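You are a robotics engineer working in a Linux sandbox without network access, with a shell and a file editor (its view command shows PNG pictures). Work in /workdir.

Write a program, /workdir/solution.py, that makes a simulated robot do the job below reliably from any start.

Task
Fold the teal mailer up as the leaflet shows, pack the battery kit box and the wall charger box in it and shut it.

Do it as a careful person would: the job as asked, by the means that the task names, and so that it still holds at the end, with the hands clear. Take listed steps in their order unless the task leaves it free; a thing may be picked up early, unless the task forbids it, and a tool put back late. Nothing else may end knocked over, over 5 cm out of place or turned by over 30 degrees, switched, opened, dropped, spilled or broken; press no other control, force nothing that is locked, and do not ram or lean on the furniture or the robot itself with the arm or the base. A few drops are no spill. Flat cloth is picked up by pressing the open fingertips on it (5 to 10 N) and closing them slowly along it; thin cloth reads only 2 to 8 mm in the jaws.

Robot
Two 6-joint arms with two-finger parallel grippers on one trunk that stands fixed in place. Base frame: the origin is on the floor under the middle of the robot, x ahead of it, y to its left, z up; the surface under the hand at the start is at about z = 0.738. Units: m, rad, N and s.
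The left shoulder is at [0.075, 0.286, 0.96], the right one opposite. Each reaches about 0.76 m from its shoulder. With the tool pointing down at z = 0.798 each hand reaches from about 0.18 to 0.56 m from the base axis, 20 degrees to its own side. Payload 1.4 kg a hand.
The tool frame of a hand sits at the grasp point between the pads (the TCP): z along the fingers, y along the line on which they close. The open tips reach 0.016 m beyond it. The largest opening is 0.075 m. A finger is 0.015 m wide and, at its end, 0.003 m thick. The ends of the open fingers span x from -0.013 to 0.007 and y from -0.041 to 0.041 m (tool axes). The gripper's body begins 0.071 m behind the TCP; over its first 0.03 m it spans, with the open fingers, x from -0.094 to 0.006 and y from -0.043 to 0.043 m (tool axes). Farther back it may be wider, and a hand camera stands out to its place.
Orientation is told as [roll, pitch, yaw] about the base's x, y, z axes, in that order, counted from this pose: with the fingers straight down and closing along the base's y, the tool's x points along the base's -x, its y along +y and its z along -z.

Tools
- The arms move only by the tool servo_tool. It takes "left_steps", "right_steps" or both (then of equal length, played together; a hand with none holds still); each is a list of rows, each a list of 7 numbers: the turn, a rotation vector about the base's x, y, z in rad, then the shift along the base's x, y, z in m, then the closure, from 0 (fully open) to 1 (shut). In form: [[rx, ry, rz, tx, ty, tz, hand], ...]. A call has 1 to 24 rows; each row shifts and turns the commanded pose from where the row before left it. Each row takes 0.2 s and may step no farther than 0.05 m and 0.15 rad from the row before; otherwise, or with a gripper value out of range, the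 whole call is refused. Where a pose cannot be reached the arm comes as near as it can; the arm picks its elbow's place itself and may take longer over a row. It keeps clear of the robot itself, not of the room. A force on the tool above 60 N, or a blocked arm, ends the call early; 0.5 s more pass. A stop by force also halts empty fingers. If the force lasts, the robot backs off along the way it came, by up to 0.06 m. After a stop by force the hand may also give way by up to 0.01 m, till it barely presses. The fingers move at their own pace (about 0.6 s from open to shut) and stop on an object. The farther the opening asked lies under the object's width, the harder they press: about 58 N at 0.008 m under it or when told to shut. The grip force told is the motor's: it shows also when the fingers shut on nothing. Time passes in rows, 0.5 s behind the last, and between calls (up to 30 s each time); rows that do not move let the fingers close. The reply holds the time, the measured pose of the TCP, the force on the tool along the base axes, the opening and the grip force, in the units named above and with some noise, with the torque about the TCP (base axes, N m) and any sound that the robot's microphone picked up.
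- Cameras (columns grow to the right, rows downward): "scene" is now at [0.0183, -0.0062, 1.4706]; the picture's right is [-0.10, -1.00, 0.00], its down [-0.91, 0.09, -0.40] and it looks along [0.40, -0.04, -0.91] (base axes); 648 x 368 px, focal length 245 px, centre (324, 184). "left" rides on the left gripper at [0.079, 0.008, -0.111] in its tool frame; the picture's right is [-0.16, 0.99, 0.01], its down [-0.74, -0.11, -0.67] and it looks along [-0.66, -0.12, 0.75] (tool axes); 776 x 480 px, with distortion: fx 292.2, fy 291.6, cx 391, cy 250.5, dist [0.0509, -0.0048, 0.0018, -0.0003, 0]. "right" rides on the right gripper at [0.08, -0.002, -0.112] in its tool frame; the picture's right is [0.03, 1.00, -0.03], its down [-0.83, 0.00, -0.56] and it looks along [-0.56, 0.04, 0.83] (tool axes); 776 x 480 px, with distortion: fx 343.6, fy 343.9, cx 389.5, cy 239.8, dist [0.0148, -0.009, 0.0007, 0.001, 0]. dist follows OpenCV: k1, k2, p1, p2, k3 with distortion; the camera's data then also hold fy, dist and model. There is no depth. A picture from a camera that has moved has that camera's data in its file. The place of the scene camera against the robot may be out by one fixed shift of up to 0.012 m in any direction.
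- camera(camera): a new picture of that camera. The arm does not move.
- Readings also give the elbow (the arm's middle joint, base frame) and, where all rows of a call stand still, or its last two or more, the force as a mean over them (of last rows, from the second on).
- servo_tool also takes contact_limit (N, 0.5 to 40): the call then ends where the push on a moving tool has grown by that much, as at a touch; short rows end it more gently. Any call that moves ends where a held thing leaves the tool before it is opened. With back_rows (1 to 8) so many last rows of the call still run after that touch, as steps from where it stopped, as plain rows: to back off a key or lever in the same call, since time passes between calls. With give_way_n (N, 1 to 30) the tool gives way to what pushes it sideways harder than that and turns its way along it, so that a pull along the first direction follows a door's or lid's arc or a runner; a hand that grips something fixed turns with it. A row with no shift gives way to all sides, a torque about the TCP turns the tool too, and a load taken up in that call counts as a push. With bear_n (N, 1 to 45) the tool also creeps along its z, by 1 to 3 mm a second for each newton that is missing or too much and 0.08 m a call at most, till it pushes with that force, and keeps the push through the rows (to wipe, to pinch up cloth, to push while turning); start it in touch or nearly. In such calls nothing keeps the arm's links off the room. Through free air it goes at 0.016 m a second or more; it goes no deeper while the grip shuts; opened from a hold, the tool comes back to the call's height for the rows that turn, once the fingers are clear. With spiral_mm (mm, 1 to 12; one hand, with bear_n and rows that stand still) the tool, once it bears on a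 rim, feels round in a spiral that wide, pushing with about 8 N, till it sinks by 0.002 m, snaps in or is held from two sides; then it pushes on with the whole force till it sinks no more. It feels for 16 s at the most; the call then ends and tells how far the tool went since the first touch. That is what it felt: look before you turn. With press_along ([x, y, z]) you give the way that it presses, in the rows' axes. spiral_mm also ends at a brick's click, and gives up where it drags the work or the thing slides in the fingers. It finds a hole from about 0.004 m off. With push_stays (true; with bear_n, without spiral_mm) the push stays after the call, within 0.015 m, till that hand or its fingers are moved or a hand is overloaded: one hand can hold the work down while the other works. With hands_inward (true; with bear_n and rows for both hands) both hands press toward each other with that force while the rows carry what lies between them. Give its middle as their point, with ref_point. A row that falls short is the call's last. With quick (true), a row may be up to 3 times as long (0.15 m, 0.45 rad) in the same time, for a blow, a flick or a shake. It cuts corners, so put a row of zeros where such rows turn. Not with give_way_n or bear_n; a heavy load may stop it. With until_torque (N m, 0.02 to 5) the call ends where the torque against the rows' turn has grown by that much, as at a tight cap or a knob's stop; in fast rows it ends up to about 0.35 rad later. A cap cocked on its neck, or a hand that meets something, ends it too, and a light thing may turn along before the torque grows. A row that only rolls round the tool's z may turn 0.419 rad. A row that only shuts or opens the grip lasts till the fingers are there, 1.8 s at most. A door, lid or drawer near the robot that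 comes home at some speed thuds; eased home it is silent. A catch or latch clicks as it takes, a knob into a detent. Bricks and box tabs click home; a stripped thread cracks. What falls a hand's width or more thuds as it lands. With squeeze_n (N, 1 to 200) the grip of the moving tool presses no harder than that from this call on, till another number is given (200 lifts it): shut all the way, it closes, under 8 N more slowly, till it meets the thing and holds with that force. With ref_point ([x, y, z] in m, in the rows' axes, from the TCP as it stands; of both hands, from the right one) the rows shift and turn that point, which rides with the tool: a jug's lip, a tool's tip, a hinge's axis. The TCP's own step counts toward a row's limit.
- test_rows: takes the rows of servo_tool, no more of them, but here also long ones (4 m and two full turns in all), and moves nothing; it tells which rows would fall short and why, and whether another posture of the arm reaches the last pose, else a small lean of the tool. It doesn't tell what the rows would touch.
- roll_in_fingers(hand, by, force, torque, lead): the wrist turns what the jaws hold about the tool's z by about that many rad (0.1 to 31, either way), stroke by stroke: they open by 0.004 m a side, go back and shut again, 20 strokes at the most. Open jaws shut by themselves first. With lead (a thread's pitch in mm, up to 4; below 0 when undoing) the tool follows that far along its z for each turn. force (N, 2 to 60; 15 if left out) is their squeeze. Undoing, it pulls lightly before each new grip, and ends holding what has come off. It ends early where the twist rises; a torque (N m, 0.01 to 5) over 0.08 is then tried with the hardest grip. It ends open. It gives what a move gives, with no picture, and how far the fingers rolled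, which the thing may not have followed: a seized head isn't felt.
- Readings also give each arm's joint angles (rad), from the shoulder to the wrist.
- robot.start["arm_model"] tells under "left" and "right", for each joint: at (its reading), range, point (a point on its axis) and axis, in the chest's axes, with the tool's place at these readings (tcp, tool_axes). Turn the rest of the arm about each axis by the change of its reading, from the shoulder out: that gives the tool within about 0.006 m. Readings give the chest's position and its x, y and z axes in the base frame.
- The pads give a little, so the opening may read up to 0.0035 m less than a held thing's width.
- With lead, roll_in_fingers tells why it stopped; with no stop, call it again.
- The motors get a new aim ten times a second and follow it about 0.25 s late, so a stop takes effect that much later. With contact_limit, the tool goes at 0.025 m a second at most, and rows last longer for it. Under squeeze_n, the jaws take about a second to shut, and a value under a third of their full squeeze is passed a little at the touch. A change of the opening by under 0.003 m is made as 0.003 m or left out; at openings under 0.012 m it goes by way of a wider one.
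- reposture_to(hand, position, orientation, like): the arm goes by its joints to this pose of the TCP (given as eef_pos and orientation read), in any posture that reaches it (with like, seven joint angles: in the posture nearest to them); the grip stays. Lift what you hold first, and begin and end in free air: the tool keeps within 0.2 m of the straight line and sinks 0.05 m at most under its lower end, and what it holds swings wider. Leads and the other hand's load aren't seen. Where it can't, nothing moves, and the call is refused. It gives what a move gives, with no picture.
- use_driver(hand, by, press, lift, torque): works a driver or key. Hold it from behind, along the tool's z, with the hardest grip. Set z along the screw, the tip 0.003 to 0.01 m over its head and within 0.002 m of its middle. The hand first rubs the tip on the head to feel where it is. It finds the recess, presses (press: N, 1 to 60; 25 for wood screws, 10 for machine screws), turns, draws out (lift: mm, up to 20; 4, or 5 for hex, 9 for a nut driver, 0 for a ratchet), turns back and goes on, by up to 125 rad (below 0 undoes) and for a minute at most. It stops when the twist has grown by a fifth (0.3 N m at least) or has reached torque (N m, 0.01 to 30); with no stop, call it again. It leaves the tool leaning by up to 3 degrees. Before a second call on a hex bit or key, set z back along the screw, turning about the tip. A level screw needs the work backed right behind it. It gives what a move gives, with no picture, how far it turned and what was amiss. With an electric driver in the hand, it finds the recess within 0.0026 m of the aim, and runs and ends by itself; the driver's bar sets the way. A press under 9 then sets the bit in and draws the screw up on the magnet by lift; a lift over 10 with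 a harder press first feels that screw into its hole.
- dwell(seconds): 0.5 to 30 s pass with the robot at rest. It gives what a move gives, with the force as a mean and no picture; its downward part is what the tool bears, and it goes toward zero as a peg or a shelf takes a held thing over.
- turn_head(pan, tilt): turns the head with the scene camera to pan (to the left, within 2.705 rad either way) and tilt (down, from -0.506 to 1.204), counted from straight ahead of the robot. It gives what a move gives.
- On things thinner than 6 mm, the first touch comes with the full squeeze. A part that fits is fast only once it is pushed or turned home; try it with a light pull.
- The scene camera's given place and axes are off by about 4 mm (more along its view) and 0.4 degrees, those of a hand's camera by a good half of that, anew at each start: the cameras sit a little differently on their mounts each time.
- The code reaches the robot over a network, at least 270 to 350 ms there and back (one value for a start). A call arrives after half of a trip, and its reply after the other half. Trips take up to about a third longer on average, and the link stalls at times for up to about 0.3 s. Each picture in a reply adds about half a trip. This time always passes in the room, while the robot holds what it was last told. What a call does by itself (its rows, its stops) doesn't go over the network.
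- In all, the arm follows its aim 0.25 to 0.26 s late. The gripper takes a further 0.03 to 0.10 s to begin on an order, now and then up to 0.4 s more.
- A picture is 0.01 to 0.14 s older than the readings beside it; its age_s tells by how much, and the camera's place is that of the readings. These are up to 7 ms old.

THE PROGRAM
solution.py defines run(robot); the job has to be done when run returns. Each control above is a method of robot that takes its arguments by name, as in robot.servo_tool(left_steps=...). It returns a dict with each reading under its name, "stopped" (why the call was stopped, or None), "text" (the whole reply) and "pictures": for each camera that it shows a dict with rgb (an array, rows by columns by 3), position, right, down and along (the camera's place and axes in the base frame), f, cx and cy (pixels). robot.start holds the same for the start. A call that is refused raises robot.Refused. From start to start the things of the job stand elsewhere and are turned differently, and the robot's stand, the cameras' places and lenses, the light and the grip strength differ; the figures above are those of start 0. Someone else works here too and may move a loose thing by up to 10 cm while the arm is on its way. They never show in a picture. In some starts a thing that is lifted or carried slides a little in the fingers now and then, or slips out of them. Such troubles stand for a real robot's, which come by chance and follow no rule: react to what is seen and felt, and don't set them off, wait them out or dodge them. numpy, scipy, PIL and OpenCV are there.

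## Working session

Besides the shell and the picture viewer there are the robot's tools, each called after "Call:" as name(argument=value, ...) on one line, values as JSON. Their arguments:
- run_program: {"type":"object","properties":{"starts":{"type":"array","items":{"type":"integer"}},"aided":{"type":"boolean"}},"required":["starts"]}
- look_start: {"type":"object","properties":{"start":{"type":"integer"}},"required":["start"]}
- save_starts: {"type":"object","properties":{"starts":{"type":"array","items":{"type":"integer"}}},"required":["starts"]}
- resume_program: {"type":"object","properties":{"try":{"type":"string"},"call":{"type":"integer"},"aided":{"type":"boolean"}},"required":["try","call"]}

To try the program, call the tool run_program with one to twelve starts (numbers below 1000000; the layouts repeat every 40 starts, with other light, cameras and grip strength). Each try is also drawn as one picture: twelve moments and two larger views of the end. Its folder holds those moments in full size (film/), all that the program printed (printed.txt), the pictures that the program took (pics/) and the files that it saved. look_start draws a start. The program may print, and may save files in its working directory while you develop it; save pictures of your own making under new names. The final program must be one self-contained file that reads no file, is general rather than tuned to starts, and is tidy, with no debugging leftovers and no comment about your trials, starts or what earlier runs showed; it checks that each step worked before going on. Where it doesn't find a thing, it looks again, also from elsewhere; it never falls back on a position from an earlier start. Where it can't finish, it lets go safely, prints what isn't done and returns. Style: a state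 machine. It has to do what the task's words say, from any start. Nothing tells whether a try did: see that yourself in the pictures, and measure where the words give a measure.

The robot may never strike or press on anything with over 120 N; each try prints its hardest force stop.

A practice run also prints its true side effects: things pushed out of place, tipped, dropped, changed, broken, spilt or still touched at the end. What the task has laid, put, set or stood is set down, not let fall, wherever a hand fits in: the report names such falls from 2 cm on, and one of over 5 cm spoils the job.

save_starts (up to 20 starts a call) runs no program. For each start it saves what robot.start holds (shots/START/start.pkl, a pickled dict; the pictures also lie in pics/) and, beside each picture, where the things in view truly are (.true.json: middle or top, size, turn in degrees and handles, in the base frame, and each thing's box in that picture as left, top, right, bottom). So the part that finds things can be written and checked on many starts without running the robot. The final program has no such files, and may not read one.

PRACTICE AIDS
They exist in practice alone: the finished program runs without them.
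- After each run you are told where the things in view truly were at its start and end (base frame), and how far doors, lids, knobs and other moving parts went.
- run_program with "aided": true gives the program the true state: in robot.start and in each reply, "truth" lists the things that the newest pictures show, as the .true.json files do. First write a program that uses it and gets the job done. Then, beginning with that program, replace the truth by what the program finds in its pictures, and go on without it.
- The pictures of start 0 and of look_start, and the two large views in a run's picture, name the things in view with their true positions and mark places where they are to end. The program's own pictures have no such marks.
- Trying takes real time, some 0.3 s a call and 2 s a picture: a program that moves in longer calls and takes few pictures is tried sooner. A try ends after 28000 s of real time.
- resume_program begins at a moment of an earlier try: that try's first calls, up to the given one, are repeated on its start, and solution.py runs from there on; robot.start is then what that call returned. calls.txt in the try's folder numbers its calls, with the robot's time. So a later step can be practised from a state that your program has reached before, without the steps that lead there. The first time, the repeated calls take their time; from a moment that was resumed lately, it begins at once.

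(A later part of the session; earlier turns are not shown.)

```bash
cd /workdir; sed -n 1,520p solution.py
```

```text
"""Fold the teal mailer, pack the battery kit box and the wall charger box in it, and shut it.

The mailer is modelled as hinged panels and fitted to the pictures after every step. The class Job at the end is
the state machine: it picks the next fold from what was seen, and the planner fits that fold to the room there is.
"""
import heapq
import re
from collections import Counter
from contextlib import contextmanager, suppress
from dataclasses import dataclass, replace
from functools import partial
from itertools import product

import cv2
import numpy as np
from scipy.linalg import block_diag
from scipy.ndimage import median_filter
from scipy.optimize import least_squares
from scipy.spatial.distance import cdist
from scipy.spatial.transform import Rotation

HANDS = ("left", "right")
SIDE = {"left": 1, "right": -1}
OTHER = {"left": "right", "right": "left"}
MM = 1e-3
DEG = np.pi / 180
EX, EY, EZ = np.eye(3)


# ---------------------------------------------------------------- geometry

def unit(v):
    v = np.asarray(v, float)
    return v / (np.linalg.norm(v, axis=-1, keepdims=True) + 1e-12)


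def cross(a, b):
    a, b = np.asarray(a), np.asarray(b)
    return a[..., [1, 2, 0]] * b[..., [2, 0, 1]] - a[..., [2, 0, 1]] * b[..., [1, 2, 0]]


def dot(a, b):
    return (a * b).sum(-1)


def rotv(v):
    v = np.asarray(v, float)
    angle = np.sqrt(v @ v)
    if angle < 1e-12:
        return np.eye(3)
    x, y, z = v / angle
    k = np.array([[0, -z, y], [z, 0, -x], [-y, x, 0]])
    return np.eye(3) + np.sin(angle) * k + (1 - np.cos(angle)) * (k @ k)


def logr(rot):
    axis = np.array([rot[2, 1] - rot[1, 2], rot[0, 2] - rot[2, 0], rot[1, 0] - rot[0, 1]]) / 2
    sine, cosine = np.sqrt(axis @ axis), (rot.trace() - 1) / 2
    if cosine < -0.9:
        return Rotation.from_matrix(rot).as_rotvec()
    return axis * (np.arctan2(sine, cosine) / sine if sine > 1e-9 else 1.0)


def turn_about(axis, a, b):
    """The angle about the axis that leads from direction a to direction b."""
    return np.arctan2(cross(a, b) @ axis, a @ b - (a @ axis) * (b @ axis))


def pose(p=(0, 0, 0), rot=None):
    t = np.eye(4)
    t[:3, 3] = p
    if rot is not None:
        t[:3, :3] = rot
    return t


def flat_pose(x, y, z, heading):
    return pose((x, y, z), rotv(heading * EZ))


def inv(t):
    return pose(-t[:3, :3].T @ t[:3, 3], t[:3, :3].T)


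def apply(t, points):
    return np.asarray(points, float) @ t[:3, :3].T + t[:3, 3]


def gap(a, b):
    """Shift and turn that lead from pose a to pose b."""
    return b[:3, 3] - a[:3, 3], logr(b[:3, :3] @ a[:3, :3].T)


def blend(a, b, u):
    shift, turn = gap(a, b)
    return pose(a[:3, 3] + u * shift, rotv(u * turn) @ a[:3, :3])


def wrap(angle, period=2 * np.pi):
    return (angle + period / 2) % period - period / 2


# ---------------------------------------------------------------- arms

JOINTS = [0, 1, 3, 4, 5, 6]
TOOL_DOWN = np.diag([-1.0, 1.0, -1.0])
TIP = pose([0, 0, 0.016])
WIDE = 75.0
EASY = np.array([0.16, 0.16, 0.43, 0.16, 0.3, 0.16])
STIFFNESS = np.array([80.0, 80, 80, 10, 10, 10])

# An arm's errors: joint zeros, base pose, sag under load, link lengths, play, camera mount.
ZERO, BASE, SAG, LENGTH, PLAY, MOUNT = (slice(0, 6), slice(6, 12), slice(12, 18), slice(18, 21),
                                        slice(21, 27), slice(27, 33))
ERROR_MEAN = 0.001 * np.concatenate([[0, 5, 5, 5, -4, 10], [7, -1.5, -6, 1, -17, 3], [0, 0.75, 0.1, 9, 11, 12], [-1, -3, -3],
                                     [-3, -1.4, -0.6, -0.3, -1.8, -0.7], [0, 0, 0.5, 0, 0, 0]])
ERROR_SPREAD = 0.001 * np.concatenate([[10, 8, 8, 45, 35, 40], [11, 7, 7, 5, 8, 9], [0.001, 0.3, 0.5, 2.5, 2.5, 5], [2, 2, 4],
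                                       [0.4] * 6, [1.5, 1.5, 2.7, 3, 3, 3]])


def finger_balls():
    """Balls (x, y, z, radius) that fill one shut finger, in the fingertip's frame."""
    balls = []
    for depth in (1, 4, 7, 11, 16, 22, 29, 37, 46, 56, 67, 78):
        thick = np.interp(depth, [0, 20, 50, 70], [2, 7.5, 21, 29])
        back = np.interp(depth, [0, 51, 62, 70], [-7, -50, -68, -92])
        radius = min(thick / 2, 6)
        for x in np.linspace(6 - radius, back + radius, 3 + depth // 12):
            balls += [(x, y, -depth, radius) for y in {radius, thick - radius}]
    return np.array(balls) * MM


FINGER = finger_balls()
PALM = np.array([(x, y, -97, 11) for x in np.linspace(-83, -5, 5) for y in np.linspace(-37, 37, 5)]
                + [(-44, 0, z, 30) for z in range(-125, -190, -15)] + [(-80, 0, -114, 17)]) * MM
DECK = np.array([[-0.2, -0.45, 0.795], [0.15, 0.45, 0.855]])
SHOULDER = {hand: np.array([0.06, 0.3 * side]) for hand, side in SIDE.items()}
POSTS = np.array([(*spot, z, 0.06) for spot in SHOULDER.values() for z in (0.87, 0.92, 0.97)]
                 + [(0, 0, z, 0.05) for z in np.arange(0.9, 1.5, 0.05)])


def fingers(opening):
    finger = FINGER + [0, opening / 2 * MM, 0, 0]
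    return np.vstack([finger, finger * [1, -1, 1, 1]])


def carry(t, balls):
    return np.c_[apply(t, balls[:, :3]), balls[:, 3]]


def ball_gap(a, b):
    return (cdist(a[:, :3], b[:, :3]) - a[:, 3:] - b[:, 3]).min()


def block_gap(balls, low, high):
    outside = np.maximum(low - balls[:, :3], balls[:, :3] - high)
    return (np.linalg.norm(np.maximum(outside, 0), axis=1) + np.minimum(outside.max(1), 0) - balls[:, 3]).min()


def deck_gap(balls):
    """How far an arm is from the robot's trunk, from the wrist on."""
    return min(block_gap(balls[:-14], *DECK), ball_gap(balls[:-14:2], POSTS))


def read_pose(reply, hand):
    turn = Rotation.from_euler("xyz", reply[hand + "_orientation"]).as_matrix()
    return pose(reply[hand + "_eef_pos"], turn @ TOOL_DOWN)


class Arm:
    """Kinematics of one arm, what is known of its errors, and how its soft joints trail their aim."""

    def __init__(self, start, hand):
        model = start["arm_model"][hand]
        self.hand = hand
        chest = np.round(start["chest position"], 3)
        self.q0 = np.array(model["at"])[JOINTS]
        self.points = np.array(model["point"])[JOINTS] + chest
        self.axes = unit(np.array(model["axis"])[JOINTS])
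        self.low, self.high = np.array(model["range"])[JOINTS].T
        self.tcp0 = pose(model["tcp"] + chest, Rotation.from_matrix(np.array(model["tool_axes"]).T).as_matrix())
        self.mount = inv(read_pose(start, hand)) @ picture_pose(start["pictures"][hand])
        self.errors = ERROR_MEAN.copy()
        self.sightings = []
        self.q = self.q0.copy()
        self.goal_q = self.q0.copy()
        self.aim_q = self.q0.copy()
        self.aim = self.tcp0.copy()
        self.aim_known = True
        self.way = np.zeros(6)
        self.trim = np.zeros(6)
        self.push = np.zeros(3)
        self.push_at = np.zeros(3)
        self.opening = WIDE
        self.cargo = None
        # The lag of each joint is linear in (1, load, way, way * |load|).
        self.lag = np.zeros((6, 4))
        self.lag[:, 2] = [0.006, 0.008, 0.008, 0.018, 0.014, 0.012]
        self.lag[1:3, 3] = 0.0013
        spread = [[0.004, 1e-6, 0.004, 1e-6]] + [[0.004, 0.001, 0.004, 0.0007]] * 2 + [[0.005, 0.01, 0.007, 0.01]] * 3
        self.lag_cov = np.array([np.diag(s) ** 2 for s in spread])
        self.take(start)
        aside = pose([0.27, SIDE[hand] * 0.5, 0.96], attitude(SIDE[hand] * 20, 10))
        self.rest = self.reach(aside)[0]

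    def take(self, reply):
        rough = np.array(reply[self.hand + "_joint angles"])[JOINTS]
        tcp, jac = self.jacobian(rough)
        shift, turn = gap(tcp, read_pose(reply, self.hand))
        weight = np.r_[np.full(3, 1 / 0.0001), np.full(3, 1 / 0.0005)]
        rows = np.vstack([jac * weight[:, None], np.eye(6) / 0.001])
        self.q = rough + np.linalg.lstsq(rows, np.r_[np.r_[shift, turn] * weight, np.zeros(6)], rcond=None)[0]
        self.force = np.array(reply.get(self.hand + "_mean force", reply[self.hand + "_force"]))
        self.width, self.grip = reply[self.hand + "_width"], reply[self.hand + "_finger_force"]

    def chain(self, q):
        rot, shift = np.eye(3), np.zeros(3)
        points, axes = np.zeros((6, 3)), np.zeros((6, 3))
        for j in range(6):
            points[j], axes[j] = rot @ self.points[j] + shift, rot @ self.axes[j]
            rot = rot @ rotv(self.axes[j] * (q[j] - self.q0[j]))
            shift = points[j] - rot @ self.points[j]
        return pose(shift, rot) @ self.tcp0, points, axes

    def jacobian(self, q):
        tcp, points, axes = self.chain(q)
        return tcp, np.vstack([cross(axes, tcp[:3, 3] - points).T, axes.T])

    def load(self, q, push=(0, 0, 0)):
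        """The torque at each joint of the arm's own weight and of a push with the fingertips."""
        tcp, p, axes = self.chain(q)
        mass = np.array([0, 1.5, 1.0, 0.45, 0.4, 0.75])
        centre = np.array([p[0], (p[1] + p[2]) / 2, (p[2] + p[3]) / 2, p[4], p[5], apply(tcp, [-0.035, 0, -0.09])])
        moment = np.cumsum((mass[:, None] * centre)[::-1], 0)[::-1] - np.cumsum(mass[::-1])[::-1, None] * p
        weight = 9.81 * (moment[:, 0] * axes[:, 1] - moment[:, 1] * axes[:, 0])
        return weight - cross(axes, apply(tcp @ TIP, self.push_at) - p) @ push

    def true_tcp(self, q, way, errors=None, load=None):
        e = self.errors if errors is None else errors
        load = self.load(q, self.push) if load is None else load
        tcp, p, _ = self.chain(q + e[ZERO] + e[SAG] * load + e[PLAY] * way)
        tcp[:3, 3] += e[LENGTH] @ (p[[2, 3, 5]] - p[[1, 2, 3]]) - self.points[0]
        return pose(self.points[0] + e[BASE][:3], rotv(e[BASE][3:])) @ tcp

    def true_camera(self, q, way, errors=None, load=None):
        e = self.errors if errors is None else errors
        return self.true_tcp(q, way, e, load) @ self.mount @ pose(e[MOUNT][:3], rotv(e[MOUNT][3:]))

    @property
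    def tip(self):
        return self.true_tcp(self.q, self.way) @ TIP

    @property
    def goal(self):
        return self.true_tcp(self.goal_q, self.way) @ TIP

    def hand_balls(self, opening):
        """Balls that fill the gripper and its camera, in the fingertips' frame."""
        case = self.mount[:3, 3] - TIP[:3, 3] - 0.011 * self.mount[:3, 2]
        stalk = np.linspace([*case, 0.006], [-0.02, 0, case[2], 0.006], 9)
        return np.vstack([fingers(opening), PALM, stalk, [(*case, 0.017)]])

    def balls(self, q, opening, push=None, at=(0, 0, 0)):
        """Balls that fill the arm; with a push, where the robot takes its aim for that to lie."""
        tcp, p, axes = self.chain(q + (self.errors[ZERO] if push is None else self.lead(q, push, at)))
        wrist = unit(p[4] - p[5] + 0.0353 * tcp[:3, 2])
        links = [(*(p[4] + u * wrist), 0.032) for u in (0.012, 0.036)]
        links += [(*(p[3] + u * axes[3]), 0.034) for u in (-0.012, 0.012)] + [(*(p[3] + p[4]) / 2, 0.03)]
        along = unit(p[3] - p[2])
        elbow = p[2] + 0.022 * along + 0.042 * cross(along, axes[2])
        links = np.vstack([links, np.linspace([*elbow, 0.075], [*p[3], 0.025], 9)[:-1],
                           np.linspace([*p[1], 0.045], [*p[2], 0.045], 6)])
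        true = self.true_tcp(q, self.way) if push is None else tcp
        return np.vstack([carry(true @ TIP, self.hand_balls(opening)), carry(true @ inv(tcp), links)])

    def solve(self, target, q, forward=None, margin=0.05):
        """Joint angles near q that bring the fingertips to the target, and by how much they miss it."""
        forward = forward or (lambda q: self.true_tcp(q, self.way) @ TIP)
        last = np.inf
        for k in range(25):
            shift, turn = gap(forward(q), target)
            miss = np.r_[shift, 0.2 * turn]
            if miss @ miss < 1e-9 or (k > 5 and abs(miss @ miss - last) < 0.02 * last):
                break
            last = miss @ miss
            jac = self.jacobian(q)[1] * np.r_[1, 1, 1, 0.2, 0.2, 0.2][:, None]
            step = jac.T @ np.linalg.solve(jac @ jac.T + 2e-5 * np.eye(6), miss)
            q = np.clip(q + step * min(1, 0.4 / np.abs(step).max()), self.low + margin, self.high - margin)
        return q, np.sqrt(miss @ miss)

    def ideal_joints(self, target):
        """The joint angles of a faultless arm without stops for a pose of the fingertips, and how far it falls short."""
        q, p, axes = self.q0.copy(), self.points, self.axes
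        centre = p[5] + axes[5] * ((p[4] - p[5]) @ axes[5])
        upper, fore, short = np.linalg.norm([p[2] - p[1], p[3] - p[2], centre - p[3]], axis=1)
        moved = target @ inv(self.tcp0 @ TIP)
        turns = [turn_about(axes[0], centre - p[0], apply(moved, centre) - p[0])]
        back = rotv(-turns[0] * axes[0])
        wrist, rot = p[0] + back @ (apply(moved, centre) - p[0]), back @ moved[:3, :3]
        along = rot @ self.tcp0[:3, 2]
        span = wrist - short * unit(along - (along @ axes[1]) * axes[1]) - p[1]
        bend = np.arccos(np.clip((span @ span - upper ** 2 - fore ** 2) / (2 * upper * fore), -0.99, 0.99))
        elbow = bend - turn_about(axes[2], p[2] - p[1], p[3] - p[2])
        turns += [turn_about(axes[1], p[2] - p[1] + rotv(elbow * axes[2]) @ (p[3] - p[2]), span), elbow]
        done = rotv(turns[1] * axes[1]) @ rotv(elbow * axes[2])
        for j, was, wanted in ((3, cross(axes[1], self.tcp0[:3, 2]), cross(axes[1], along)), (4, self.tcp0[:3, 2], along),
                               (5, self.tcp0[:3, 0], rot @ self.tcp0[:3, 0])):
            turns.append(turn_about(axes[j], was, done.T @ wanted))
            done = done @ rotv(turns[j] * axes[j])
        middle = (self.low + self.high) / 2
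        return middle + wrap(q + turns - middle), max(0, np.linalg.norm(span) - 0.995 * (upper + fore))

    def reach(self, target):
        """Joint angles for a true pose of the fingertips, and how far (about in m) it lies outside easy reach."""
        q = self.ideal_joints(target)[0]
        error = inv(self.true_tcp(q - self.errors[ZERO], self.way) @ TIP) @ self.chain(q)[0] @ TIP
        q, short = self.ideal_joints(target @ error)
        q -= self.errors[ZERO]
        return q, short + 0.05 * (EASY - np.minimum(q - self.low, self.high - q)).max()

    def solve_read(self, target, q):
        return self.solve(target, q, lambda q: self.chain(q)[0], -0.05)[0]

    def lag_terms(self, q):
        load = self.load(q)
        return np.c_[np.ones(6), load, self.way, self.way * np.abs(load)]

    def lead(self, q, push, at=(0, 0, 0)):
        tcp, points, axes = self.chain(q)
        return cross(axes, apply(tcp @ TIP, at) - points) @ push / STIFFNESS

    def compliance(self):
        return np.array([self.jacobian(self.goal_q)[1][:3] @ self.lead(self.goal_q, axis) for axis in np.eye(3)]).T

    def row_to(self, q):
        """The aim and opening for a servo row; the aim leads the joints by their lag, so that they come to rest at q."""
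        self.way = np.clip(self.way + (q - self.goal_q) / 0.003, -1, 1)
        self.goal_q = q
        lead = (self.lag_terms(q) * self.lag).sum(1) + self.trim + self.lead(q, self.push, self.push_at)
        self.aim_q = np.clip(q + lead, self.low + 0.01, self.high - 0.01)
        return self.chain(self.aim_q)[0], self.opening

    def learn_lag(self):
        terms = self.lag_terms(self.q)
        for j in np.flatnonzero(np.abs(self.way) > 0.99):
            gain = self.lag_cov[j] @ terms[j]
            gain /= terms[j] @ gain + 0.004 ** 2
            self.lag[j] += gain * np.clip(self.aim_q[j] - self.q[j] - terms[j] @ self.lag[j], -0.03, 0.03)
            self.lag_cov[j] -= np.outer(gain, terms[j] @ self.lag_cov[j])
            self.lag_cov[j, 0, 0] += 0.0005 ** 2

    def calibrate(self, camera, cov):
        """Fit the arm's errors to the poses of its camera that this picture and the earlier ones gave."""
        whiten = np.linalg.inv(np.linalg.cholesky(cov + np.diag(np.repeat([0.0007, 0.0018], 3) ** 2)))
        # The errors of an arm that is stretched out tell little about those of the bent arm.
        whiten *= np.interp(self.q[2], [0.6, 1.0], [0.25, 1])
        self.sightings.append((self.q, self.way, self.load(self.q), camera, whiten))

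        def misfit(errors):
            out = []
            for q, way, load, seen, whiten in self.sightings:
                d = inv(seen) @ self.true_camera(q, way, errors, load)
                out.append(whiten @ np.r_[d[:3, 3], logr(d[:3, :3])])
            return np.array(out)

        for usual in (1e4, 1e4, 1, 0.3, 0.3, 0.3):
            now = misfit(self.errors)
            trust = np.repeat(2 / np.sqrt(1 + (now ** 2).mean(1) / usual), 6)
            slopes = [(misfit(self.errors + 1e-3 * step) - now).ravel() / 1e-3 for step in np.diag(ERROR_SPREAD)]
            rows = np.vstack([np.array(slopes).T * trust[:, None], np.eye(len(ERROR_MEAN))])
            wanted = np.r_[-now.ravel() * trust, (ERROR_MEAN - self.errors) / ERROR_SPREAD]
            self.errors = self.errors + ERROR_SPREAD * np.linalg.lstsq(rows, wanted, rcond=None)[0]
        return np.sqrt((misfit(self.errors) ** 2).mean(1))


# ---------------------------------------------------------------- pictures

CELL = 0.005
GRID = np.stack(np.meshgrid(np.arange(-0.25, 1.1, CELL), np.arange(-0.8, 1.0, CELL), indexing="ij"), -1)


def picture_pose(picture):
    axes = np.array([picture["right"], picture["down"], picture["along"]]).T
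    return pose(picture["position"], Rotation.from_matrix(axes).as_matrix())


def sample(image, uv):
    uv = uv.astype(np.float32)
    return cv2.remap(image, uv[..., 0], uv[..., 1], cv2.INTER_LINEAR, borderMode=cv2.BORDER_REPLICATE)


class View:
    """One picture with its camera."""

    def __init__(self, name, picture):
        self.name = name
        self.rgb = np.asarray(picture["rgb"])
        self.size = np.array(self.rgb.shape[1::-1])
        self.focal = np.array([picture["f"], picture.get("fy", picture["f"])])
        self.centre = np.array([picture["cx"], picture["cy"]]) - 0.5
        self.dist = np.array(picture.get("dist", np.zeros(5)), float)
        self.pose = picture_pose(picture)
        self.cov = np.diag(np.repeat([0.0002, 0.0002], 3) ** 2)
        self.free = np.pad(np.ones(self.size[::-1] - 6, np.uint8), 3)
        self.image = cv2.GaussianBlur(self.rgb.astype(np.float32), (0, 0), 0.6 if name == "scene" else 0.8)
        some = self.image[::8, ::8].reshape(-1, 3)
        greys = some[(some.min(1) > 0.72 * some.max(1)) & (some.max(1) > 70) & (some.max(1) < 245)]
        if len(greys) > 100:
            self.image /= np.median(greys / greys.mean(1, keepdims=True), 0)
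        r, g, b = np.moveaxis(self.image, 2, 0)
        self.light = (r + g + b) / 3
        self.chroma = np.minimum(g, b) - r
        self.teal = self.chroma / (self.light + 20)

    def project(self, points, camera=None):
        camera = self.pose if camera is None else camera
        local = (points - camera[:3, 3]) @ camera[:3, :3]
        depth = np.maximum(local[..., 2], 1e-3)
        x, y = local[..., 0] / depth, local[..., 1] / depth
        r = np.minimum(x * x + y * y, 3.5)
        k1, k2, p1, p2, k3 = self.dist
        scale = 1 + r * (k1 + r * (k2 + r * k3)) + 2 * np.clip(p1 * y + p2 * x, -0.02, 0.02)
        return np.stack([x * scale + p2 * r, y * scale + p1 * r], -1) * self.focal + self.centre

    def rays(self, uv):
        matrix = np.array([[self.focal[0], 0, self.centre[0]], [0, self.focal[1], self.centre[1]], [0, 0, 1]])
        flat = cv2.undistortPoints(np.asarray(uv, float).reshape(-1, 1, 2), matrix, self.dist)[:, 0]
        return np.c_[flat, np.ones(len(flat))] @ self.pose[:3, :3].T

    def on_level(self, uv, z):
        rays = self.rays(uv)
        return self.pose[:3, 3] + rays * ((z - self.pose[2, 3]) / np.minimum(rays[:, 2:], -1e-3))

    def from_above(self, image, z):
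        """An image of this view laid out on the grid at a height; what doesn't show is nought."""
        uv = self.project(np.insert(GRID, 2, z, -1))
        return sample(image.astype(np.float32), uv) * self.shows(uv)

    def hide(self, balls):
        """Leave out what these balls cover."""
        local = carry(inv(self.pose), balls)
        local = local[local[:, 2] > 0.35 * np.linalg.norm(local[:, :3], axis=1) + 0.01]
        radii = 2 + (local[:, 3] + 0.02 * local[:, 2]) * self.focal[0] * np.linalg.norm(local[:, :3], axis=1) / local[:, 2] ** 2
        for centre, radius in zip(self.project(local[:, :3], np.eye(4)).astype(int).tolist(), radii):
            cv2.circle(self.free, centre, int(radius), 0, -1)

    def shows(self, uv):
        u, v = np.moveaxis(np.clip(uv + 0.5, 0, self.size - 1).astype(int), -1, 0)
        return self.free[v, u] > 0



# ---------------------------------------------------------------- the mailer

HALF_CARD = 1.5 * MM


def mailer_panels():
    """Name: parent, a point of the crease, the way out from it and the outline, all on the flat blank in mm."""
    def strip(x0, x1, y):
        return [(x0, -y), (x1, -y), (x1, y), (x0, y)]

    flap = [(265.4, 91), (306, 91), (314, 89), (321, 84.5), (326, 78), (327, 70)]
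    panels = {"base": (None, (0, 0), (1, 0), strip(-66.4, 66.4, 108.2)),
              "front": ("base", (-66.4, 0), (-1, 0), strip(-135.5, -66.4, 104.9)),
              "back": ("base", (66.4, 0), (1, 0), strip(66.4, 135.6, 104.9)),
              "lid": ("back", (135.6, 0), (1, 0), strip(135.6, 265.4, 96.9)),
              "flap": ("lid", (265.4, 0), (1, 0), flap + [(x, -y) for x, y in flap[::-1]])}
    ear = [(70, 104.9), (133.3, 104.9), (131, 141), (117.7, 166.4), (74, 166.4), (70.8, 163)]
    wing = [(138, 96.9), (140, 107), (145, 117), (152, 127), (163, 137), (176, 146.5), (192, 156), (238, 156),
            (257, 96.9)]
    for side, s in SIDE.items():
        for name, parent, x, y, outline in (
                ("front ear", "front", -66.4, 104.9, [(-x, y) for x, y in ear]),
                ("back ear", "back", 66.4, 104.9, ear),
                ("wing", "lid", 135.6, 96.9, wing),
                ("outer", "base", 0, 108.2, [(-67.5, 108.2), (67.5, 108.2), (67.5, 177.3), (-67.5, 177.3)]),
                ("top", side + " outer", 0, 177.3, [(-63.5, 177.3), (63.5, 177.3), (63.2, 184.1), (-63.2, 184.1)]),
                ("inner", side + " top", 0, 184.1, [(-63.2, 184.1), (63.2, 184.1), (60.5, 250.3), (-60.5, 250.3)])):
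            panels[f"{side} {name}"] = (parent, (x, s * y), (0, s), [(u, s * v) for u, v in outline])
    return panels


class Panel:
    def __init__(self, parent, crease, out, outline):
        self.parent = parent
        self.crease = np.r_[crease, 0] * MM
        self.out = np.r_[out, 0.0]
        self.axis = cross(self.out, EZ)
        corners = np.c_[outline, np.zeros(len(outline))] * MM
        if cross(corners, np.roll(corners, -1, 0))[:, 2].sum() < 0:
            corners = corners[::-1]
        self.corners = corners
        self.normals = cross(unit(np.roll(corners, -1, 0) - corners), EZ)
        self.sides = np.resize(np.c_[self.normals[:, :2], -(self.normals * corners).sum(1)], (12, 3))


PANELS = {name: Panel(*data) for name, data in mailer_panels().items()}
NAMES = list(PANELS)
SIDES = np.array([panel.sides for panel in PANELS.values()])


class Mailer:
    """The pose of the mailer's base and the angle of each crease in degrees."""

    def __init__(self, place, angles=None):
        self.place = place
        self.angles = dict.fromkeys(NAMES[1:], 0.0) | (angles or {})
        self.frames = {"base": place}
        for name, angle in self.angles.items():
            panel = PANELS[name]
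            turn = rotv(angle * DEG * panel.axis)
            self.frames[name] = self.frames[panel.parent] @ pose(panel.crease - turn @ panel.crease, turn)
        self.stack = np.array(list(self.frames.values()))
        self.heading = np.arctan2(-place[0, 1], place[1, 1])
        self.tilt = np.arccos(min(place[2, 2], 1)) / DEG
        self.level = rotv(self.heading * EZ)
        self.hinge = apply(place, PANELS["back"].crease)

    def bent(self, angles):
```

```bash
cd /workdir; sed -n 520,1000p solution.py
```

```text
    def bent(self, angles):
        return Mailer(self.place, self.angles | angles)

    def at(self, x, y, heading):
        return Mailer(flat_pose(x, y, self.place[2, 3], heading), self.angles)

    def rolled(self, side):
        """An outer wall stays upright only if the inner wall is rolled over it."""
        return self.angles[side + " outer"] > 78

    def latched(self, side):
        return self.rolled(side) and self.angles[side + " top"] + self.angles[side + " inner"] > 160

    @property
    def flat(self):
        return self.angles["back"] < 12 or self.angles["front"] < 25

    @property
    def closed(self):
        return self.tucked and self.angles["lid"] > 89 and min(self.angles[side + " wing"] for side in HANDS) > 70

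    @property
    def tucked(self):
        x, _, z = apply(inv(self.place), self.point("flap", 327, 0)) / MM
        return x > -73 and z < 68 and self.angles["lid"] > 50

    def turned(self, angle):
        return Mailer(pose(self.place[:3, 3], rotv(angle * EZ) @ self.place[:3, :3]), self.angles)

    def lying(self, tilt=0.0):
        """The mailer turned about the back wall's crease until its base lies on the table, or is tipped by so much."""
        return Mailer(pose(self.hinge, self.level @ rotv(tilt * DEG * EY)) @ pose(-PANELS["back"].crease), self.angles)

    def tipped(self, angle):
        """The mailer with its back wall on the table and its base turned up."""
        return self.bent({"back": angle}).lying(angle)

    def point(self, name, x, y, z=0.0):
        """Where the point of a panel is now that lies at x, y, z (mm) on the flat blank."""
        return apply(self.frames[name], np.array([x, y, z]) * MM)

    def vector(self, name, x, y, z):
        return self.frames[name][:3, :3] @ [x, y, z]

    def contains(self, points):
        return bool((np.abs(apply(inv(self.place), points)[..., :2]) < [0.071, 0.107]).all())

    def locate(self, points):
        """For each panel and point: how far it lies beyond the outline, and how high over the middle of the card."""
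        local = (points - self.stack[:, None, :3, 3]) @ self.stack[:, :3, :3]
        beyond = (SIDES[..., :2] @ local[..., :2].transpose(0, 2, 1) + SIDES[..., 2:]).max(1)
        return np.maximum(beyond, 0), local[..., 2]

    def hits(self, eye, points):
        """For each panel and point: how far behind the point the ray from the eye meets the panel, if it does."""
        start, local = ((p - self.stack[:, None, :3, 3]) @ self.stack[:, :3, :3] for p in (eye, points))
        share = start[..., 2] / (start[..., 2] - local[..., 2] + 1e-12)
        met = start[..., :2] + share[..., None] * (local - start)[..., :2]
        inside = (SIDES[..., :2] @ met.transpose(0, 2, 1) + SIDES[..., 2:]).max(1) < 0
        return np.where(inside & (share > 0), (share - 1) * np.linalg.norm(points - eye, axis=1), np.inf)

    def pierced(self, starts, ends):
        """Does any of these straight lines pass through the card?"""
        (a, first), (b, second) = self.locate(starts), self.locate(ends)
        return bool(((a + b == 0) & (first * second < 0)).any())

    def gaps(self, balls):
        beyond, height = self.locate(balls[:, :3])
        return np.hypot(beyond, np.maximum(np.abs(height) - HALF_CARD, 0)) - balls[:, 3]


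CARTONS = {"battery kit box": (0.104, 0.052, 0.018), "wall charger box": (0.082, 0.046, 0.026)}


@dataclass
class Carton:
    """A box to be packed: the pose of the middle of its underside, with x along its length, and its size."""
    name: str
    place: np.ndarray
    size: np.ndarray

    @property
    def heading(self):
        return np.arctan2(self.place[1, 0], self.place[0, 0])

    def points(self, shares):
        return apply(self.place, np.multiply(shares, self.size))

    def facing(self, heading):
        """The same box with its x turned end for end if that is nearer to the heading."""
        return replace(self, place=self.place @ pose(rot=rotv(np.pi * (np.cos(self.heading - heading) < 0) * EZ)))

    def gap(self, balls):
        return block_gap(carry(inv(self.place), balls), self.size * [-0.5, -0.5, 0], self.size * [0.5, 0.5, 1])

    def balls(self):
        radius = self.size[2] / 2
        x, y = self.size[:2] / 2 - 0.7 * radius
        return carry(self.place, np.array([(u, v, radius, radius) for u in np.linspace(-x, x, 6) for v in (-y, 0, y)]))

# ---------------------------------------------------------------- the robot as a whole

class Trouble(Exception):
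    """A step did not work out."""


def attitude(heading, tilt=0.0, roll=0.0):
    """A hand's turn, in degrees: its body lies towards the heading from its tips; tilt swings the tips that way."""
    return rotv(heading * DEG * EZ) @ rotv(roll * DEG * EX) @ rotv(-tilt * DEG * EY) @ TOOL_DOWN


@dataclass
class Stop:
    """A pose of the fingertips on a path, the opening (mm) and push (N) there, and what the mailer does then.

    The fingers may touch and clasp what is named. The push acts at a point told from the fingertips."""
    pose: np.ndarray
    opening: float = 0.0
    force: tuple = (0.0, 0.0, 0.0)
    mailer: Mailer = None
    touch: tuple = ()
    clasp: tuple = ()
    speed: float = 0.08
    pause: int = 0
    exact: bool = False
    then: str = None
    held: bool = True
    trimmed: bool = True
    at: tuple = (0.0, 0.0, 0.0)

    def shifted(self, by, **changes):
        return replace(self, pose=pose(by) @ self.pose, **changes)

    def rows_from(self, last):
        shift, turn = gap(last.pose, self.pose)
        return 1 + int(max(np.linalg.norm(shift) / (0.2 * self.speed), np.linalg.norm(turn) / min(0.1, 1.5 * self.speed),
                           np.linalg.norm(np.subtract(self.force, last.force)) / min(4, 80 * self.speed),
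                           abs(self.opening - last.opening) / 8 * (self.speed < 0.07)))


class Rig:
    """Moves the fingertips to true poses and takes pictures."""

    def __init__(self, robot):
        self.robot = robot
        self.arms = {hand: Arm(robot.start, hand) for hand in HANDS}
        self.scene_fix = np.eye(4)
        self.clicks = 0

    def call(self, name, **arguments):
        try:
            reply = getattr(self.robot, name)(**arguments)
        except self.robot.Refused as refusal:
            raise Trouble(f"a call was refused: {refusal}") from refusal
        for arm in self.arms.values():
            arm.take(reply)
        return self.listen(reply)

    def listen(self, reply):
        self.clicks += sum(line.count("click") for line in reply["text"].split("\n") if line.startswith("heard"))
        return reply

    def look(self, name):
        view = View(name, self.listen(self.robot.camera(camera=name))["pictures"][name])
        if name == "scene":
            view.pose = view.pose @ self.scene_fix
        else:
            arm = self.arms[name]
            arm.q = arm.solve_read(view.pose @ inv(arm.mount), arm.q)
            view.pose = arm.true_camera(arm.q, arm.way)
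            doubt = np.interp(len(arm.sightings), [0, 1, 5, 7], [6, 3.5, 2.5, 1])
            view.cov = np.diag(np.repeat([0.003, 0.012], 3) * doubt) ** 2
        for hand, arm in self.arms.items():
            balls = arm.balls(arm.q, arm.width / MM)
            view.hide(np.vstack([balls[:2 * len(FINGER) + 25], balls[-6:]]) if hand == name else balls)
        return view

    def send(self, aims, **options):
        """Send one call's worth of aims. Gives how many are done, and why the call was cut short if it was."""
        rows, passed, ends = {hand: [] for hand in aims}, {hand: [] for hand in aims}, [0]
        count = len(next(iter(aims.values())))
        for k in range(int(np.ceil(count / np.ceil(count / 22)))):
            gaps = {hand: gap(self.arms[hand].aim, aims[hand][k][0]) for hand in aims}
            pieces = 1 + int(max(max(np.linalg.norm(shift) / 0.048, np.linalg.norm(turn) / 0.145)
                                 for shift, turn in gaps.values()))
            if k and ends[-1] + pieces > 24:
                break
            ends.append(ends[-1] + pieces)
            for hand, (shift, turn) in gaps.items():
                arm, (aim, opening) = self.arms[hand], aims[hand][k]
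                rows[hand] += [np.r_[turn / pieces, shift / pieces, np.clip(1 - opening / WIDE, 0, 1)].tolist()] * pieces
                passed[hand] += [blend(arm.aim, aim, (piece + 1) / pieces) for piece in range(pieces)]
                arm.aim = aim
        reply = self.call("servo_tool", **{hand + "_steps": rows[hand] for hand in aims}, **options)
        why = reply["stopped"] or next((line for line in reply["text"].split("\n") if "out of reach" in line), None)
        if not why:
            return len(ends) - 1, None
        row = re.search(r"row (\d+)", why)
        row = np.clip(int(row[1]) if row else 1, 1, ends[-1])
        for hand, arm in self.arms.items():
            if reply["stopped"] or hand + " hand out of reach" in reply["text"]:
                arm.aim, arm.aim_known = read_pose(reply, hand), False
            elif hand in aims:
                arm.aim, arm.aim_known = passed[hand][row - 1], False
        return int(np.searchsorted(ends, row)) - 1, why

    def play(self, aims, **options):
        """Go through lists of aims. Card that slips from the fingers, or a row a little short, is no reason to stop."""
        hitches, carrying = 0, any(self.arms[hand].cargo for hand in aims)
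        while any(aims.values()):
            done, why = self.send(aims, **options)
            if why:
                hitches += 1
                short = re.search(r"short by ([\d.]+) m", why)
                done += hitches * bool(short)
                if hitches > 8 or not (float(short[1]) < 0.05 if short else "left the tool" in why and not carrying):
                    raise Trouble(why)
            aims = {hand: rest[done:] for hand, rest in aims.items()}

    def fix_aim(self, hand):
        """After a call that was cut short, tell the robot the hand's aim anew."""
        arm = self.arms[hand]
        turn = Rotation.from_matrix(arm.aim[:3, :3] @ TOOL_DOWN).as_euler("xyz")
        if arm.aim_known and np.linalg.norm(gap(arm.tip, arm.goal)[0]) < 0.01:
            return
        with suppress(Trouble):
            self.call("reposture_to", hand=hand, position=arm.aim[:3, 3].tolist(), orientation=turn.tolist(),
                      like=np.insert(arm.aim_q, 2, 0).tolist())
            arm.aim_known = True

    def move(self, paths, **options):
        """Lead the fingertips along straight lines through stops; the hands pass their k-th stops together."""
        arms = {hand: self.arms[hand] for hand in paths}
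        last = {hand: Stop(arm.goal, arm.opening, arm.push) for hand, arm in arms.items()}
        rows, first = {hand: [] for hand in paths}, {hand: arm.opening for hand, arm in arms.items()}
        for stops in zip(*paths.values()):
            stops = dict(zip(paths, stops))
            count = max(stops[hand].rows_from(last[hand]) for hand in paths)
            for hand, arm in arms.items():
                a, b = last[hand], stops[hand]
                arm.push_at = b.at
                for u in np.arange(1, count + 1) / count:
                    arm.push = (1 - u) * np.asarray(a.force) + u * np.asarray(b.force)
                    arm.opening = b.opening + (1 - u) * (a.opening - b.opening)
                    arm.trim *= 1 if b.trimmed else 0.75
                    rows[hand].append(arm.row_to(arm.solve(blend(a.pose, b.pose, u), arm.goal_q)[0]))
                rows[hand] += [arm.row_to(arm.goal_q)] * max(stop.pause for stop in stops.values())
            last = stops
        if any(opening != first[hand] for hand in paths for _, opening in rows[hand]):
            # The fingers answer about a row sooner than the arm.
            for hand in paths:
                aims, openings = zip(*rows[hand])
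                rows[hand] = list(zip(aims + aims[-1:], (first[hand],) + openings))
        self.play(rows, **options)

    def settle(self, hands, within=0.0012, tries=3):
        """Trim the aims until the fingertips rest where they should."""
        for _ in range(tries):
            rows = {}
            for hand in hands:
                arm = self.arms[hand]
                if np.linalg.norm(gap(arm.tip, arm.goal)[0]) > within:
                    goal = arm.goal_q
                    short = goal - arm.q
                    arm.trim += 0.8 * short * (short * arm.way > 0)
                    arm.trim += 0.5 * short * (short * arm.way <= 0)
                    arm.goal_q = goal - short * (np.abs(short) > 0.002)
                    rows[hand] = [arm.row_to(goal)]
            if not rows:
                return
            self.play(rows)

    def arrive(self, hand):
        self.settle([hand], tries=1)
        shift = gap(self.arms[hand].tip, self.arms[hand].goal)[0]
        if np.linalg.norm(shift) > 0.009 and self.arms[hand].force @ unit(shift) < -4:
            raise Trouble("something is in the way of the fingers")
        self.settle([hand], tries=2)

    def steady(self, hand, stop):
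        self.settle([hand], 0.002)

    def skim(self, hand, stop):
        """Ease the fingertips off the table if they have met it sooner than reckoned."""
        arm = self.arms[hand]
        rise = gap(arm.goal, arm.tip)[0][2]
        if rise > 0.0035:
            arm.trim += arm.solve(pose(rise * EZ) @ arm.goal, arm.goal_q)[0] - arm.goal_q

    def check_hold(self, hand, stop, within=0.022):
        if np.linalg.norm(gap(self.arms[hand].tip, stop.pose)[0]) > within:
            raise Trouble("the finger has slipped off the card")

    def check_pinch(self, hand, stop):
        if self.arms[hand].width < 0.0008:
            raise Trouble("the fingers have missed the card")

    def press_on(self, hand, within=0.0012, tries=5):
        """Push harder until the fingertips have got as far as they should against what resists them."""
        arm = self.arms[hand]
        way = unit(arm.push)
        for _ in range(tries):
            short = gap(arm.tip, arm.goal)[0] @ way
            if short < within:
                return
            stiffness = 1 / (way @ arm.compliance() @ way)
            self.move({hand: [Stop(arm.goal, arm.opening, arm.push + min(3.0, 0.3 + stiffness * short) * way)]})

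    def press_lightly(self, hand, stop):
        """Push only a little harder where the finger may slip off the card's edge."""
        self.press_on(hand, tries=2)

    def slide(self, paths):
        """Drag what the hands hold along these stops, and pull harder at the end until it has come all the way."""
        arms = {hand: self.arms[hand] for hand in paths}
        offsets = {hand: gap(arm.tip, arm.goal)[0] for hand, arm in arms.items()}
        self.move(paths)
        for _ in range(4):
            shorts = {hand: (gap(arm.tip, arm.goal)[0] - offsets[hand]) * [1, 1, 0] for hand, arm in arms.items()}
            if max(map(np.linalg.norm, shorts.values())) < 0.004:
                return
            self.move({hand: [Stop(arm.goal, arm.opening, arm.push + np.clip(200 * shorts[hand], -1.5, 1.5), pause=1)]
                       for hand, arm in arms.items()})

    def ratchet(self, hand, stop):
        """Squeeze again and again until the doubled wall is as thin as it should be."""
        self.check_hold(hand, stop, 0.035)
        arm, stop = self.arms[hand], replace(stop, speed=0.08)
        for _ in range(8):
            if arm.width > 0.0105:
                self.move({hand: [replace(stop, opening=arm.width / MM + 7, pause=1), stop]})
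        if arm.width < 0.005:
            raise Trouble("the side wall has slipped from the fingers")

    def press_home(self, hand, stop):
        """Until both tabs click: squeeze the wall's foot over its slots, hold it there lightly while pressing harder, and let go."""
        arm, across, push = self.arms[hand], stop.pose[:3, 1], np.linalg.norm(stop.force)
        most = min(62, push * 0.275 / np.abs(arm.lead(arm.goal_q, stop.force, stop.at)).max())
        for force in (46, 49, 51, 52):
            if self.clicks >= 2:
                return
            push = min(push + np.clip(force - np.linalg.norm(arm.force), -4, 8), most)
            eased = replace(stop, pose=arm.goal, pause=0)
            self.move({hand: [eased, replace(eased, opening=0, pause=1)]})
            shift, turn = gap(stop.pose, arm.tip)
            square = pose(stop.pose[:3, 3] + across * (shift @ across), rotv(turn - across * (turn @ across)) @ stop.pose[:3, :3])
            pressed = replace(stop, pose=square, force=push * unit(stop.force))
            self.move({hand: [replace(pressed, opening=0, pause=12)]}, squeeze_n=2)
            self.move({hand: [pressed]})
            self.play({hand: [(arm.aim, arm.opening)]}, squeeze_n=200)

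    def relax(self, holder=None):
        """Let the arms rest where they are and open the fingers; only a hand that holds the mailer down goes on doing so."""
        for hand, arm in self.arms.items():
            arm.push, arm.trim, arm.goal_q = -10.0 * (hand == holder) * EZ, np.zeros(6), arm.q
            if not arm.cargo and arm.width > 0.001 and hand != holder:
                arm.opening = np.clip(arm.width / MM + 12, 44, WIDE)
        self.play({hand: [arm.row_to(arm.q)] * 3 for hand, arm in self.arms.items()}, squeeze_n=200)

    def open_to(self, hand, opening, rows=1, **options):
        if opening != self.arms[hand].opening:
            self.arms[hand].opening = opening
            self.play({hand: [(self.arms[hand].aim, opening)] * rows}, **options)

    def clasp(self, hand, width):
        """Close on a light box, each time with a run-up and a little further, until a gentle grip lasts through a short lift.

        The fingers are never told to go far beyond where they have got to, which would dent the box."""
        arm, down = self.arms[hand], self.arms[hand].goal
        opening, touches = width + 4.5, 0
        while opening > width - 8 and touches < 9:
            self.open_to(hand, opening + 4.8)
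            self.settle([hand], 0.006, 1)
            self.open_to(hand, opening, 3, squeeze_n=2)
            touches += arm.grip > 0.8
            enough = 2.2 if touches < 5 else 1.0
            if arm.grip > enough:
                self.move({hand: [Stop(pose(0.012 * EZ) @ down, opening, pause=1)]})
                if arm.grip > 0.8 * enough:
                    return
                self.move({hand: [Stop(down, opening, speed=0.03)]})
            opening = arm.width / MM - 0.7 if arm.grip > 0.8 else opening - (0.4 if touches else 0.7)
        self.open_to(hand, WIDE)
        raise Trouble("the fingers have missed a box")

    def swing(self, routes):
        """Go by the joints through these lists of joint angles, all hands in the same time."""
        ways, lengths = {}, {}
        for hand, route in routes.items():
            arm = self.arms[hand]
            knots = [arm.goal_q, *route]
            ways[hand] = np.vstack([knots[0]] + [np.linspace(a, b, 9)[1:] for a, b in zip(knots, knots[1:])])
            poses = [arm.chain(q)[0] for q in ways[hand]]
            lengths[hand] = np.cumsum([0] + [max(np.linalg.norm(shift) / 0.04, np.linalg.norm(turn) / 0.13, 1e-6)
                                             for shift, turn in map(gap, poses, poses[1:])])
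        sizes = np.r_[0.3, np.ones(int(max(length[-1] for length in lengths.values()))), 0.5, 0.2, 0.06]
        rows = {}
        for hand, length in lengths.items():
            arm, rows[hand] = self.arms[hand], []
            for u in np.cumsum(sizes) / sizes.sum() * length[-1]:
                arm.trim *= 0.7
                rows[hand].append(arm.row_to(np.array([np.interp(u, length, joint) for joint in ways[hand].T])))
        self.play(rows)
        for hand in routes:
            self.arms[hand].learn_lag()


# ---------------------------------------------------------------- following the mailer in pictures

def mailer_edges(step=6 * MM):
    """Points along the outlines of all panels, once for each face: panel, point, outward normal, face, is it cut?"""
    flat, found = Mailer(np.eye(4)), []
    for k, (name, panel) in enumerate(PANELS.items()):
        joined = [j for j, other in enumerate(NAMES) if PANELS[other].parent == name or panel.parent == other]
        for a, b, normal in zip(panel.corners, np.roll(panel.corners, -1, 0), panel.normals):
            count = int(np.linalg.norm(b - a) / step)
            for point in a + np.outer((np.arange(count) + 0.5) / max(count, 1), b - a):
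                cut = flat.locate(np.array([point + 0.5 * MM * normal]))[0][joined].min() > 0
                found += [(k, point, normal, face, cut) for face in (1, -1)]
    return [np.array(column) for column in zip(*found)]


def lineage(name):
    return [name, *lineage(PANELS[name].parent)] if name else []


EDGES = mailer_edges()
HANGS_ON = np.array([[crease in lineage(name) for crease in NAMES[1:]] for name in NAMES])


class Outline:
    """The points of a picture at which a mailer's teal should end, each with the direction in which it ends."""

    def __init__(self, view, camera, mailer, crease=None):
        chosen = HANGS_ON[EDGES[0], NAMES.index(crease) - 1] if crease else slice(None)
        panel, point, normal, face, cut = (column[chosen] for column in EDGES)
        eye, turn = camera[:3, 3], mailer.stack[panel, :3, :3]
        point = np.einsum("nij,nj->ni", turn, point) + mailer.stack[panel, :3, 3]
        out, up = np.einsum("nij,nj->ni", turn, normal), turn[:, :, 2] * face[:, None]
        face_seen, rim_seen = dot(up, eye - point) > HALF_CARD, cut & (dot(out, eye - point) > 0)
        side = unit(cross(cross(out, up), eye - point))
        side *= np.sign(np.where(face_seen, dot(side, out), -dot(side, up)))[:, None]
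        point = point + HALF_CARD * np.where(cut[:, None], up, side)
        pixel = (point - eye) @ camera[:3, 2] / view.focal[0]
        uv = view.project(point, camera)
        use = np.flatnonzero((face_seen | rim_seen) & (pixel > 1e-4) & view.shows(uv))
        inner, outer = (mailer.hits(eye, point[use] + way * pixel[use, None] * side[use]) for way in (-3, 3))
        ends = np.isinf(outer).all(0) | (rim_seen & (np.abs(dot(side, up)) * HALF_CARD > 0.35 * pixel))[use]
        ends &= np.isfinite(inner).any(0)
        nearest = np.minimum(inner, outer)
        nearest[panel[use], np.arange(len(use))] = np.inf
        use = use[ends & (nearest.min(0) > -0.002)]
        self.view, self.panel, self.point, self.pixel, self.uv = view, panel[use], point[use], pixel[use], uv[use]
        flow = np.stack([view.project(self.point + MM * axis, camera) - self.uv for axis in np.eye(3)], -1) / MM
        self.across = unit(np.einsum("nij,nj->ni", flow, cross(out, up)[use]))[:, ::-1] * [-1, 1]
        self.across *= np.sign(dot(np.einsum("nij,nj->ni", flow, side[use]), self.across))[:, None]
        slope = np.einsum("ni,nij->nj", self.across, flow)
        pivots = np.array([apply(mailer.frames[name], PANELS[name].crease) for name in NAMES[1:]])
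        axes = np.array([mailer.vector(name, *PANELS[name].axis) for name in NAMES[1:]])
        # How far each point moves across the outline with the mailer's pose and creases, and with the camera's pose.
        self.by_mailer = np.c_[slope, cross(self.point - mailer.hinge, slope) @ mailer.level,
                               dot(cross(self.point[:, None] - pivots, slope[:, None]), axes) * HANGS_ON[self.panel]]
        self.by_camera = -np.c_[slope @ camera[:3, :3], cross(self.point - eye, slope) @ camera[:3, :3]]

    def match(self, reach):
        """How far across, up to about reach pixels, the teal does end, and how clearly (0 to 1)."""
        if not len(self.uv):
            return np.zeros(0), np.zeros(0)
        view, reach = self.view, np.broadcast_to(reach, len(self.uv))[:, None]
        steps = np.arange(-np.ceil(reach.max()) - 2, np.ceil(reach.max()) + 2.1, 0.5)
        line, steps = self.uv[:, None] + steps[:, None] * self.across[:, None], steps[4:-4]
        chroma, teal = sample(view.chroma, line), sample(view.teal, line)
        beyond = np.minimum(teal[:, 8:], teal[:, 5:-3])
        clear = np.clip((teal[:, :-8] - beyond - 0.06) / 0.12, 0, 1) * (teal[:, :-8] > 0.2)
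        clear *= (np.abs(steps) <= reach) & view.shows(line[:, 8:])
        drop = (chroma[:, 3:-5] - chroma[:, 5:-3]) * clear
        best = (np.sqrt(np.maximum(drop, 0)) * np.exp(-0.3 * (steps / np.maximum(reach, 4)) ** 2)).argmax(1)
        near = np.clip(best[:, None] + np.arange(-3, 4), 0, len(steps) - 1)
        peak = np.take_along_axis(drop, near, 1)
        peak = np.maximum(peak - 0.5 * peak.max(1, keepdims=True), 1e-6)
        return (peak * steps[near]).sum(1) / peak.sum(1), clear[np.arange(len(best)), best]
```

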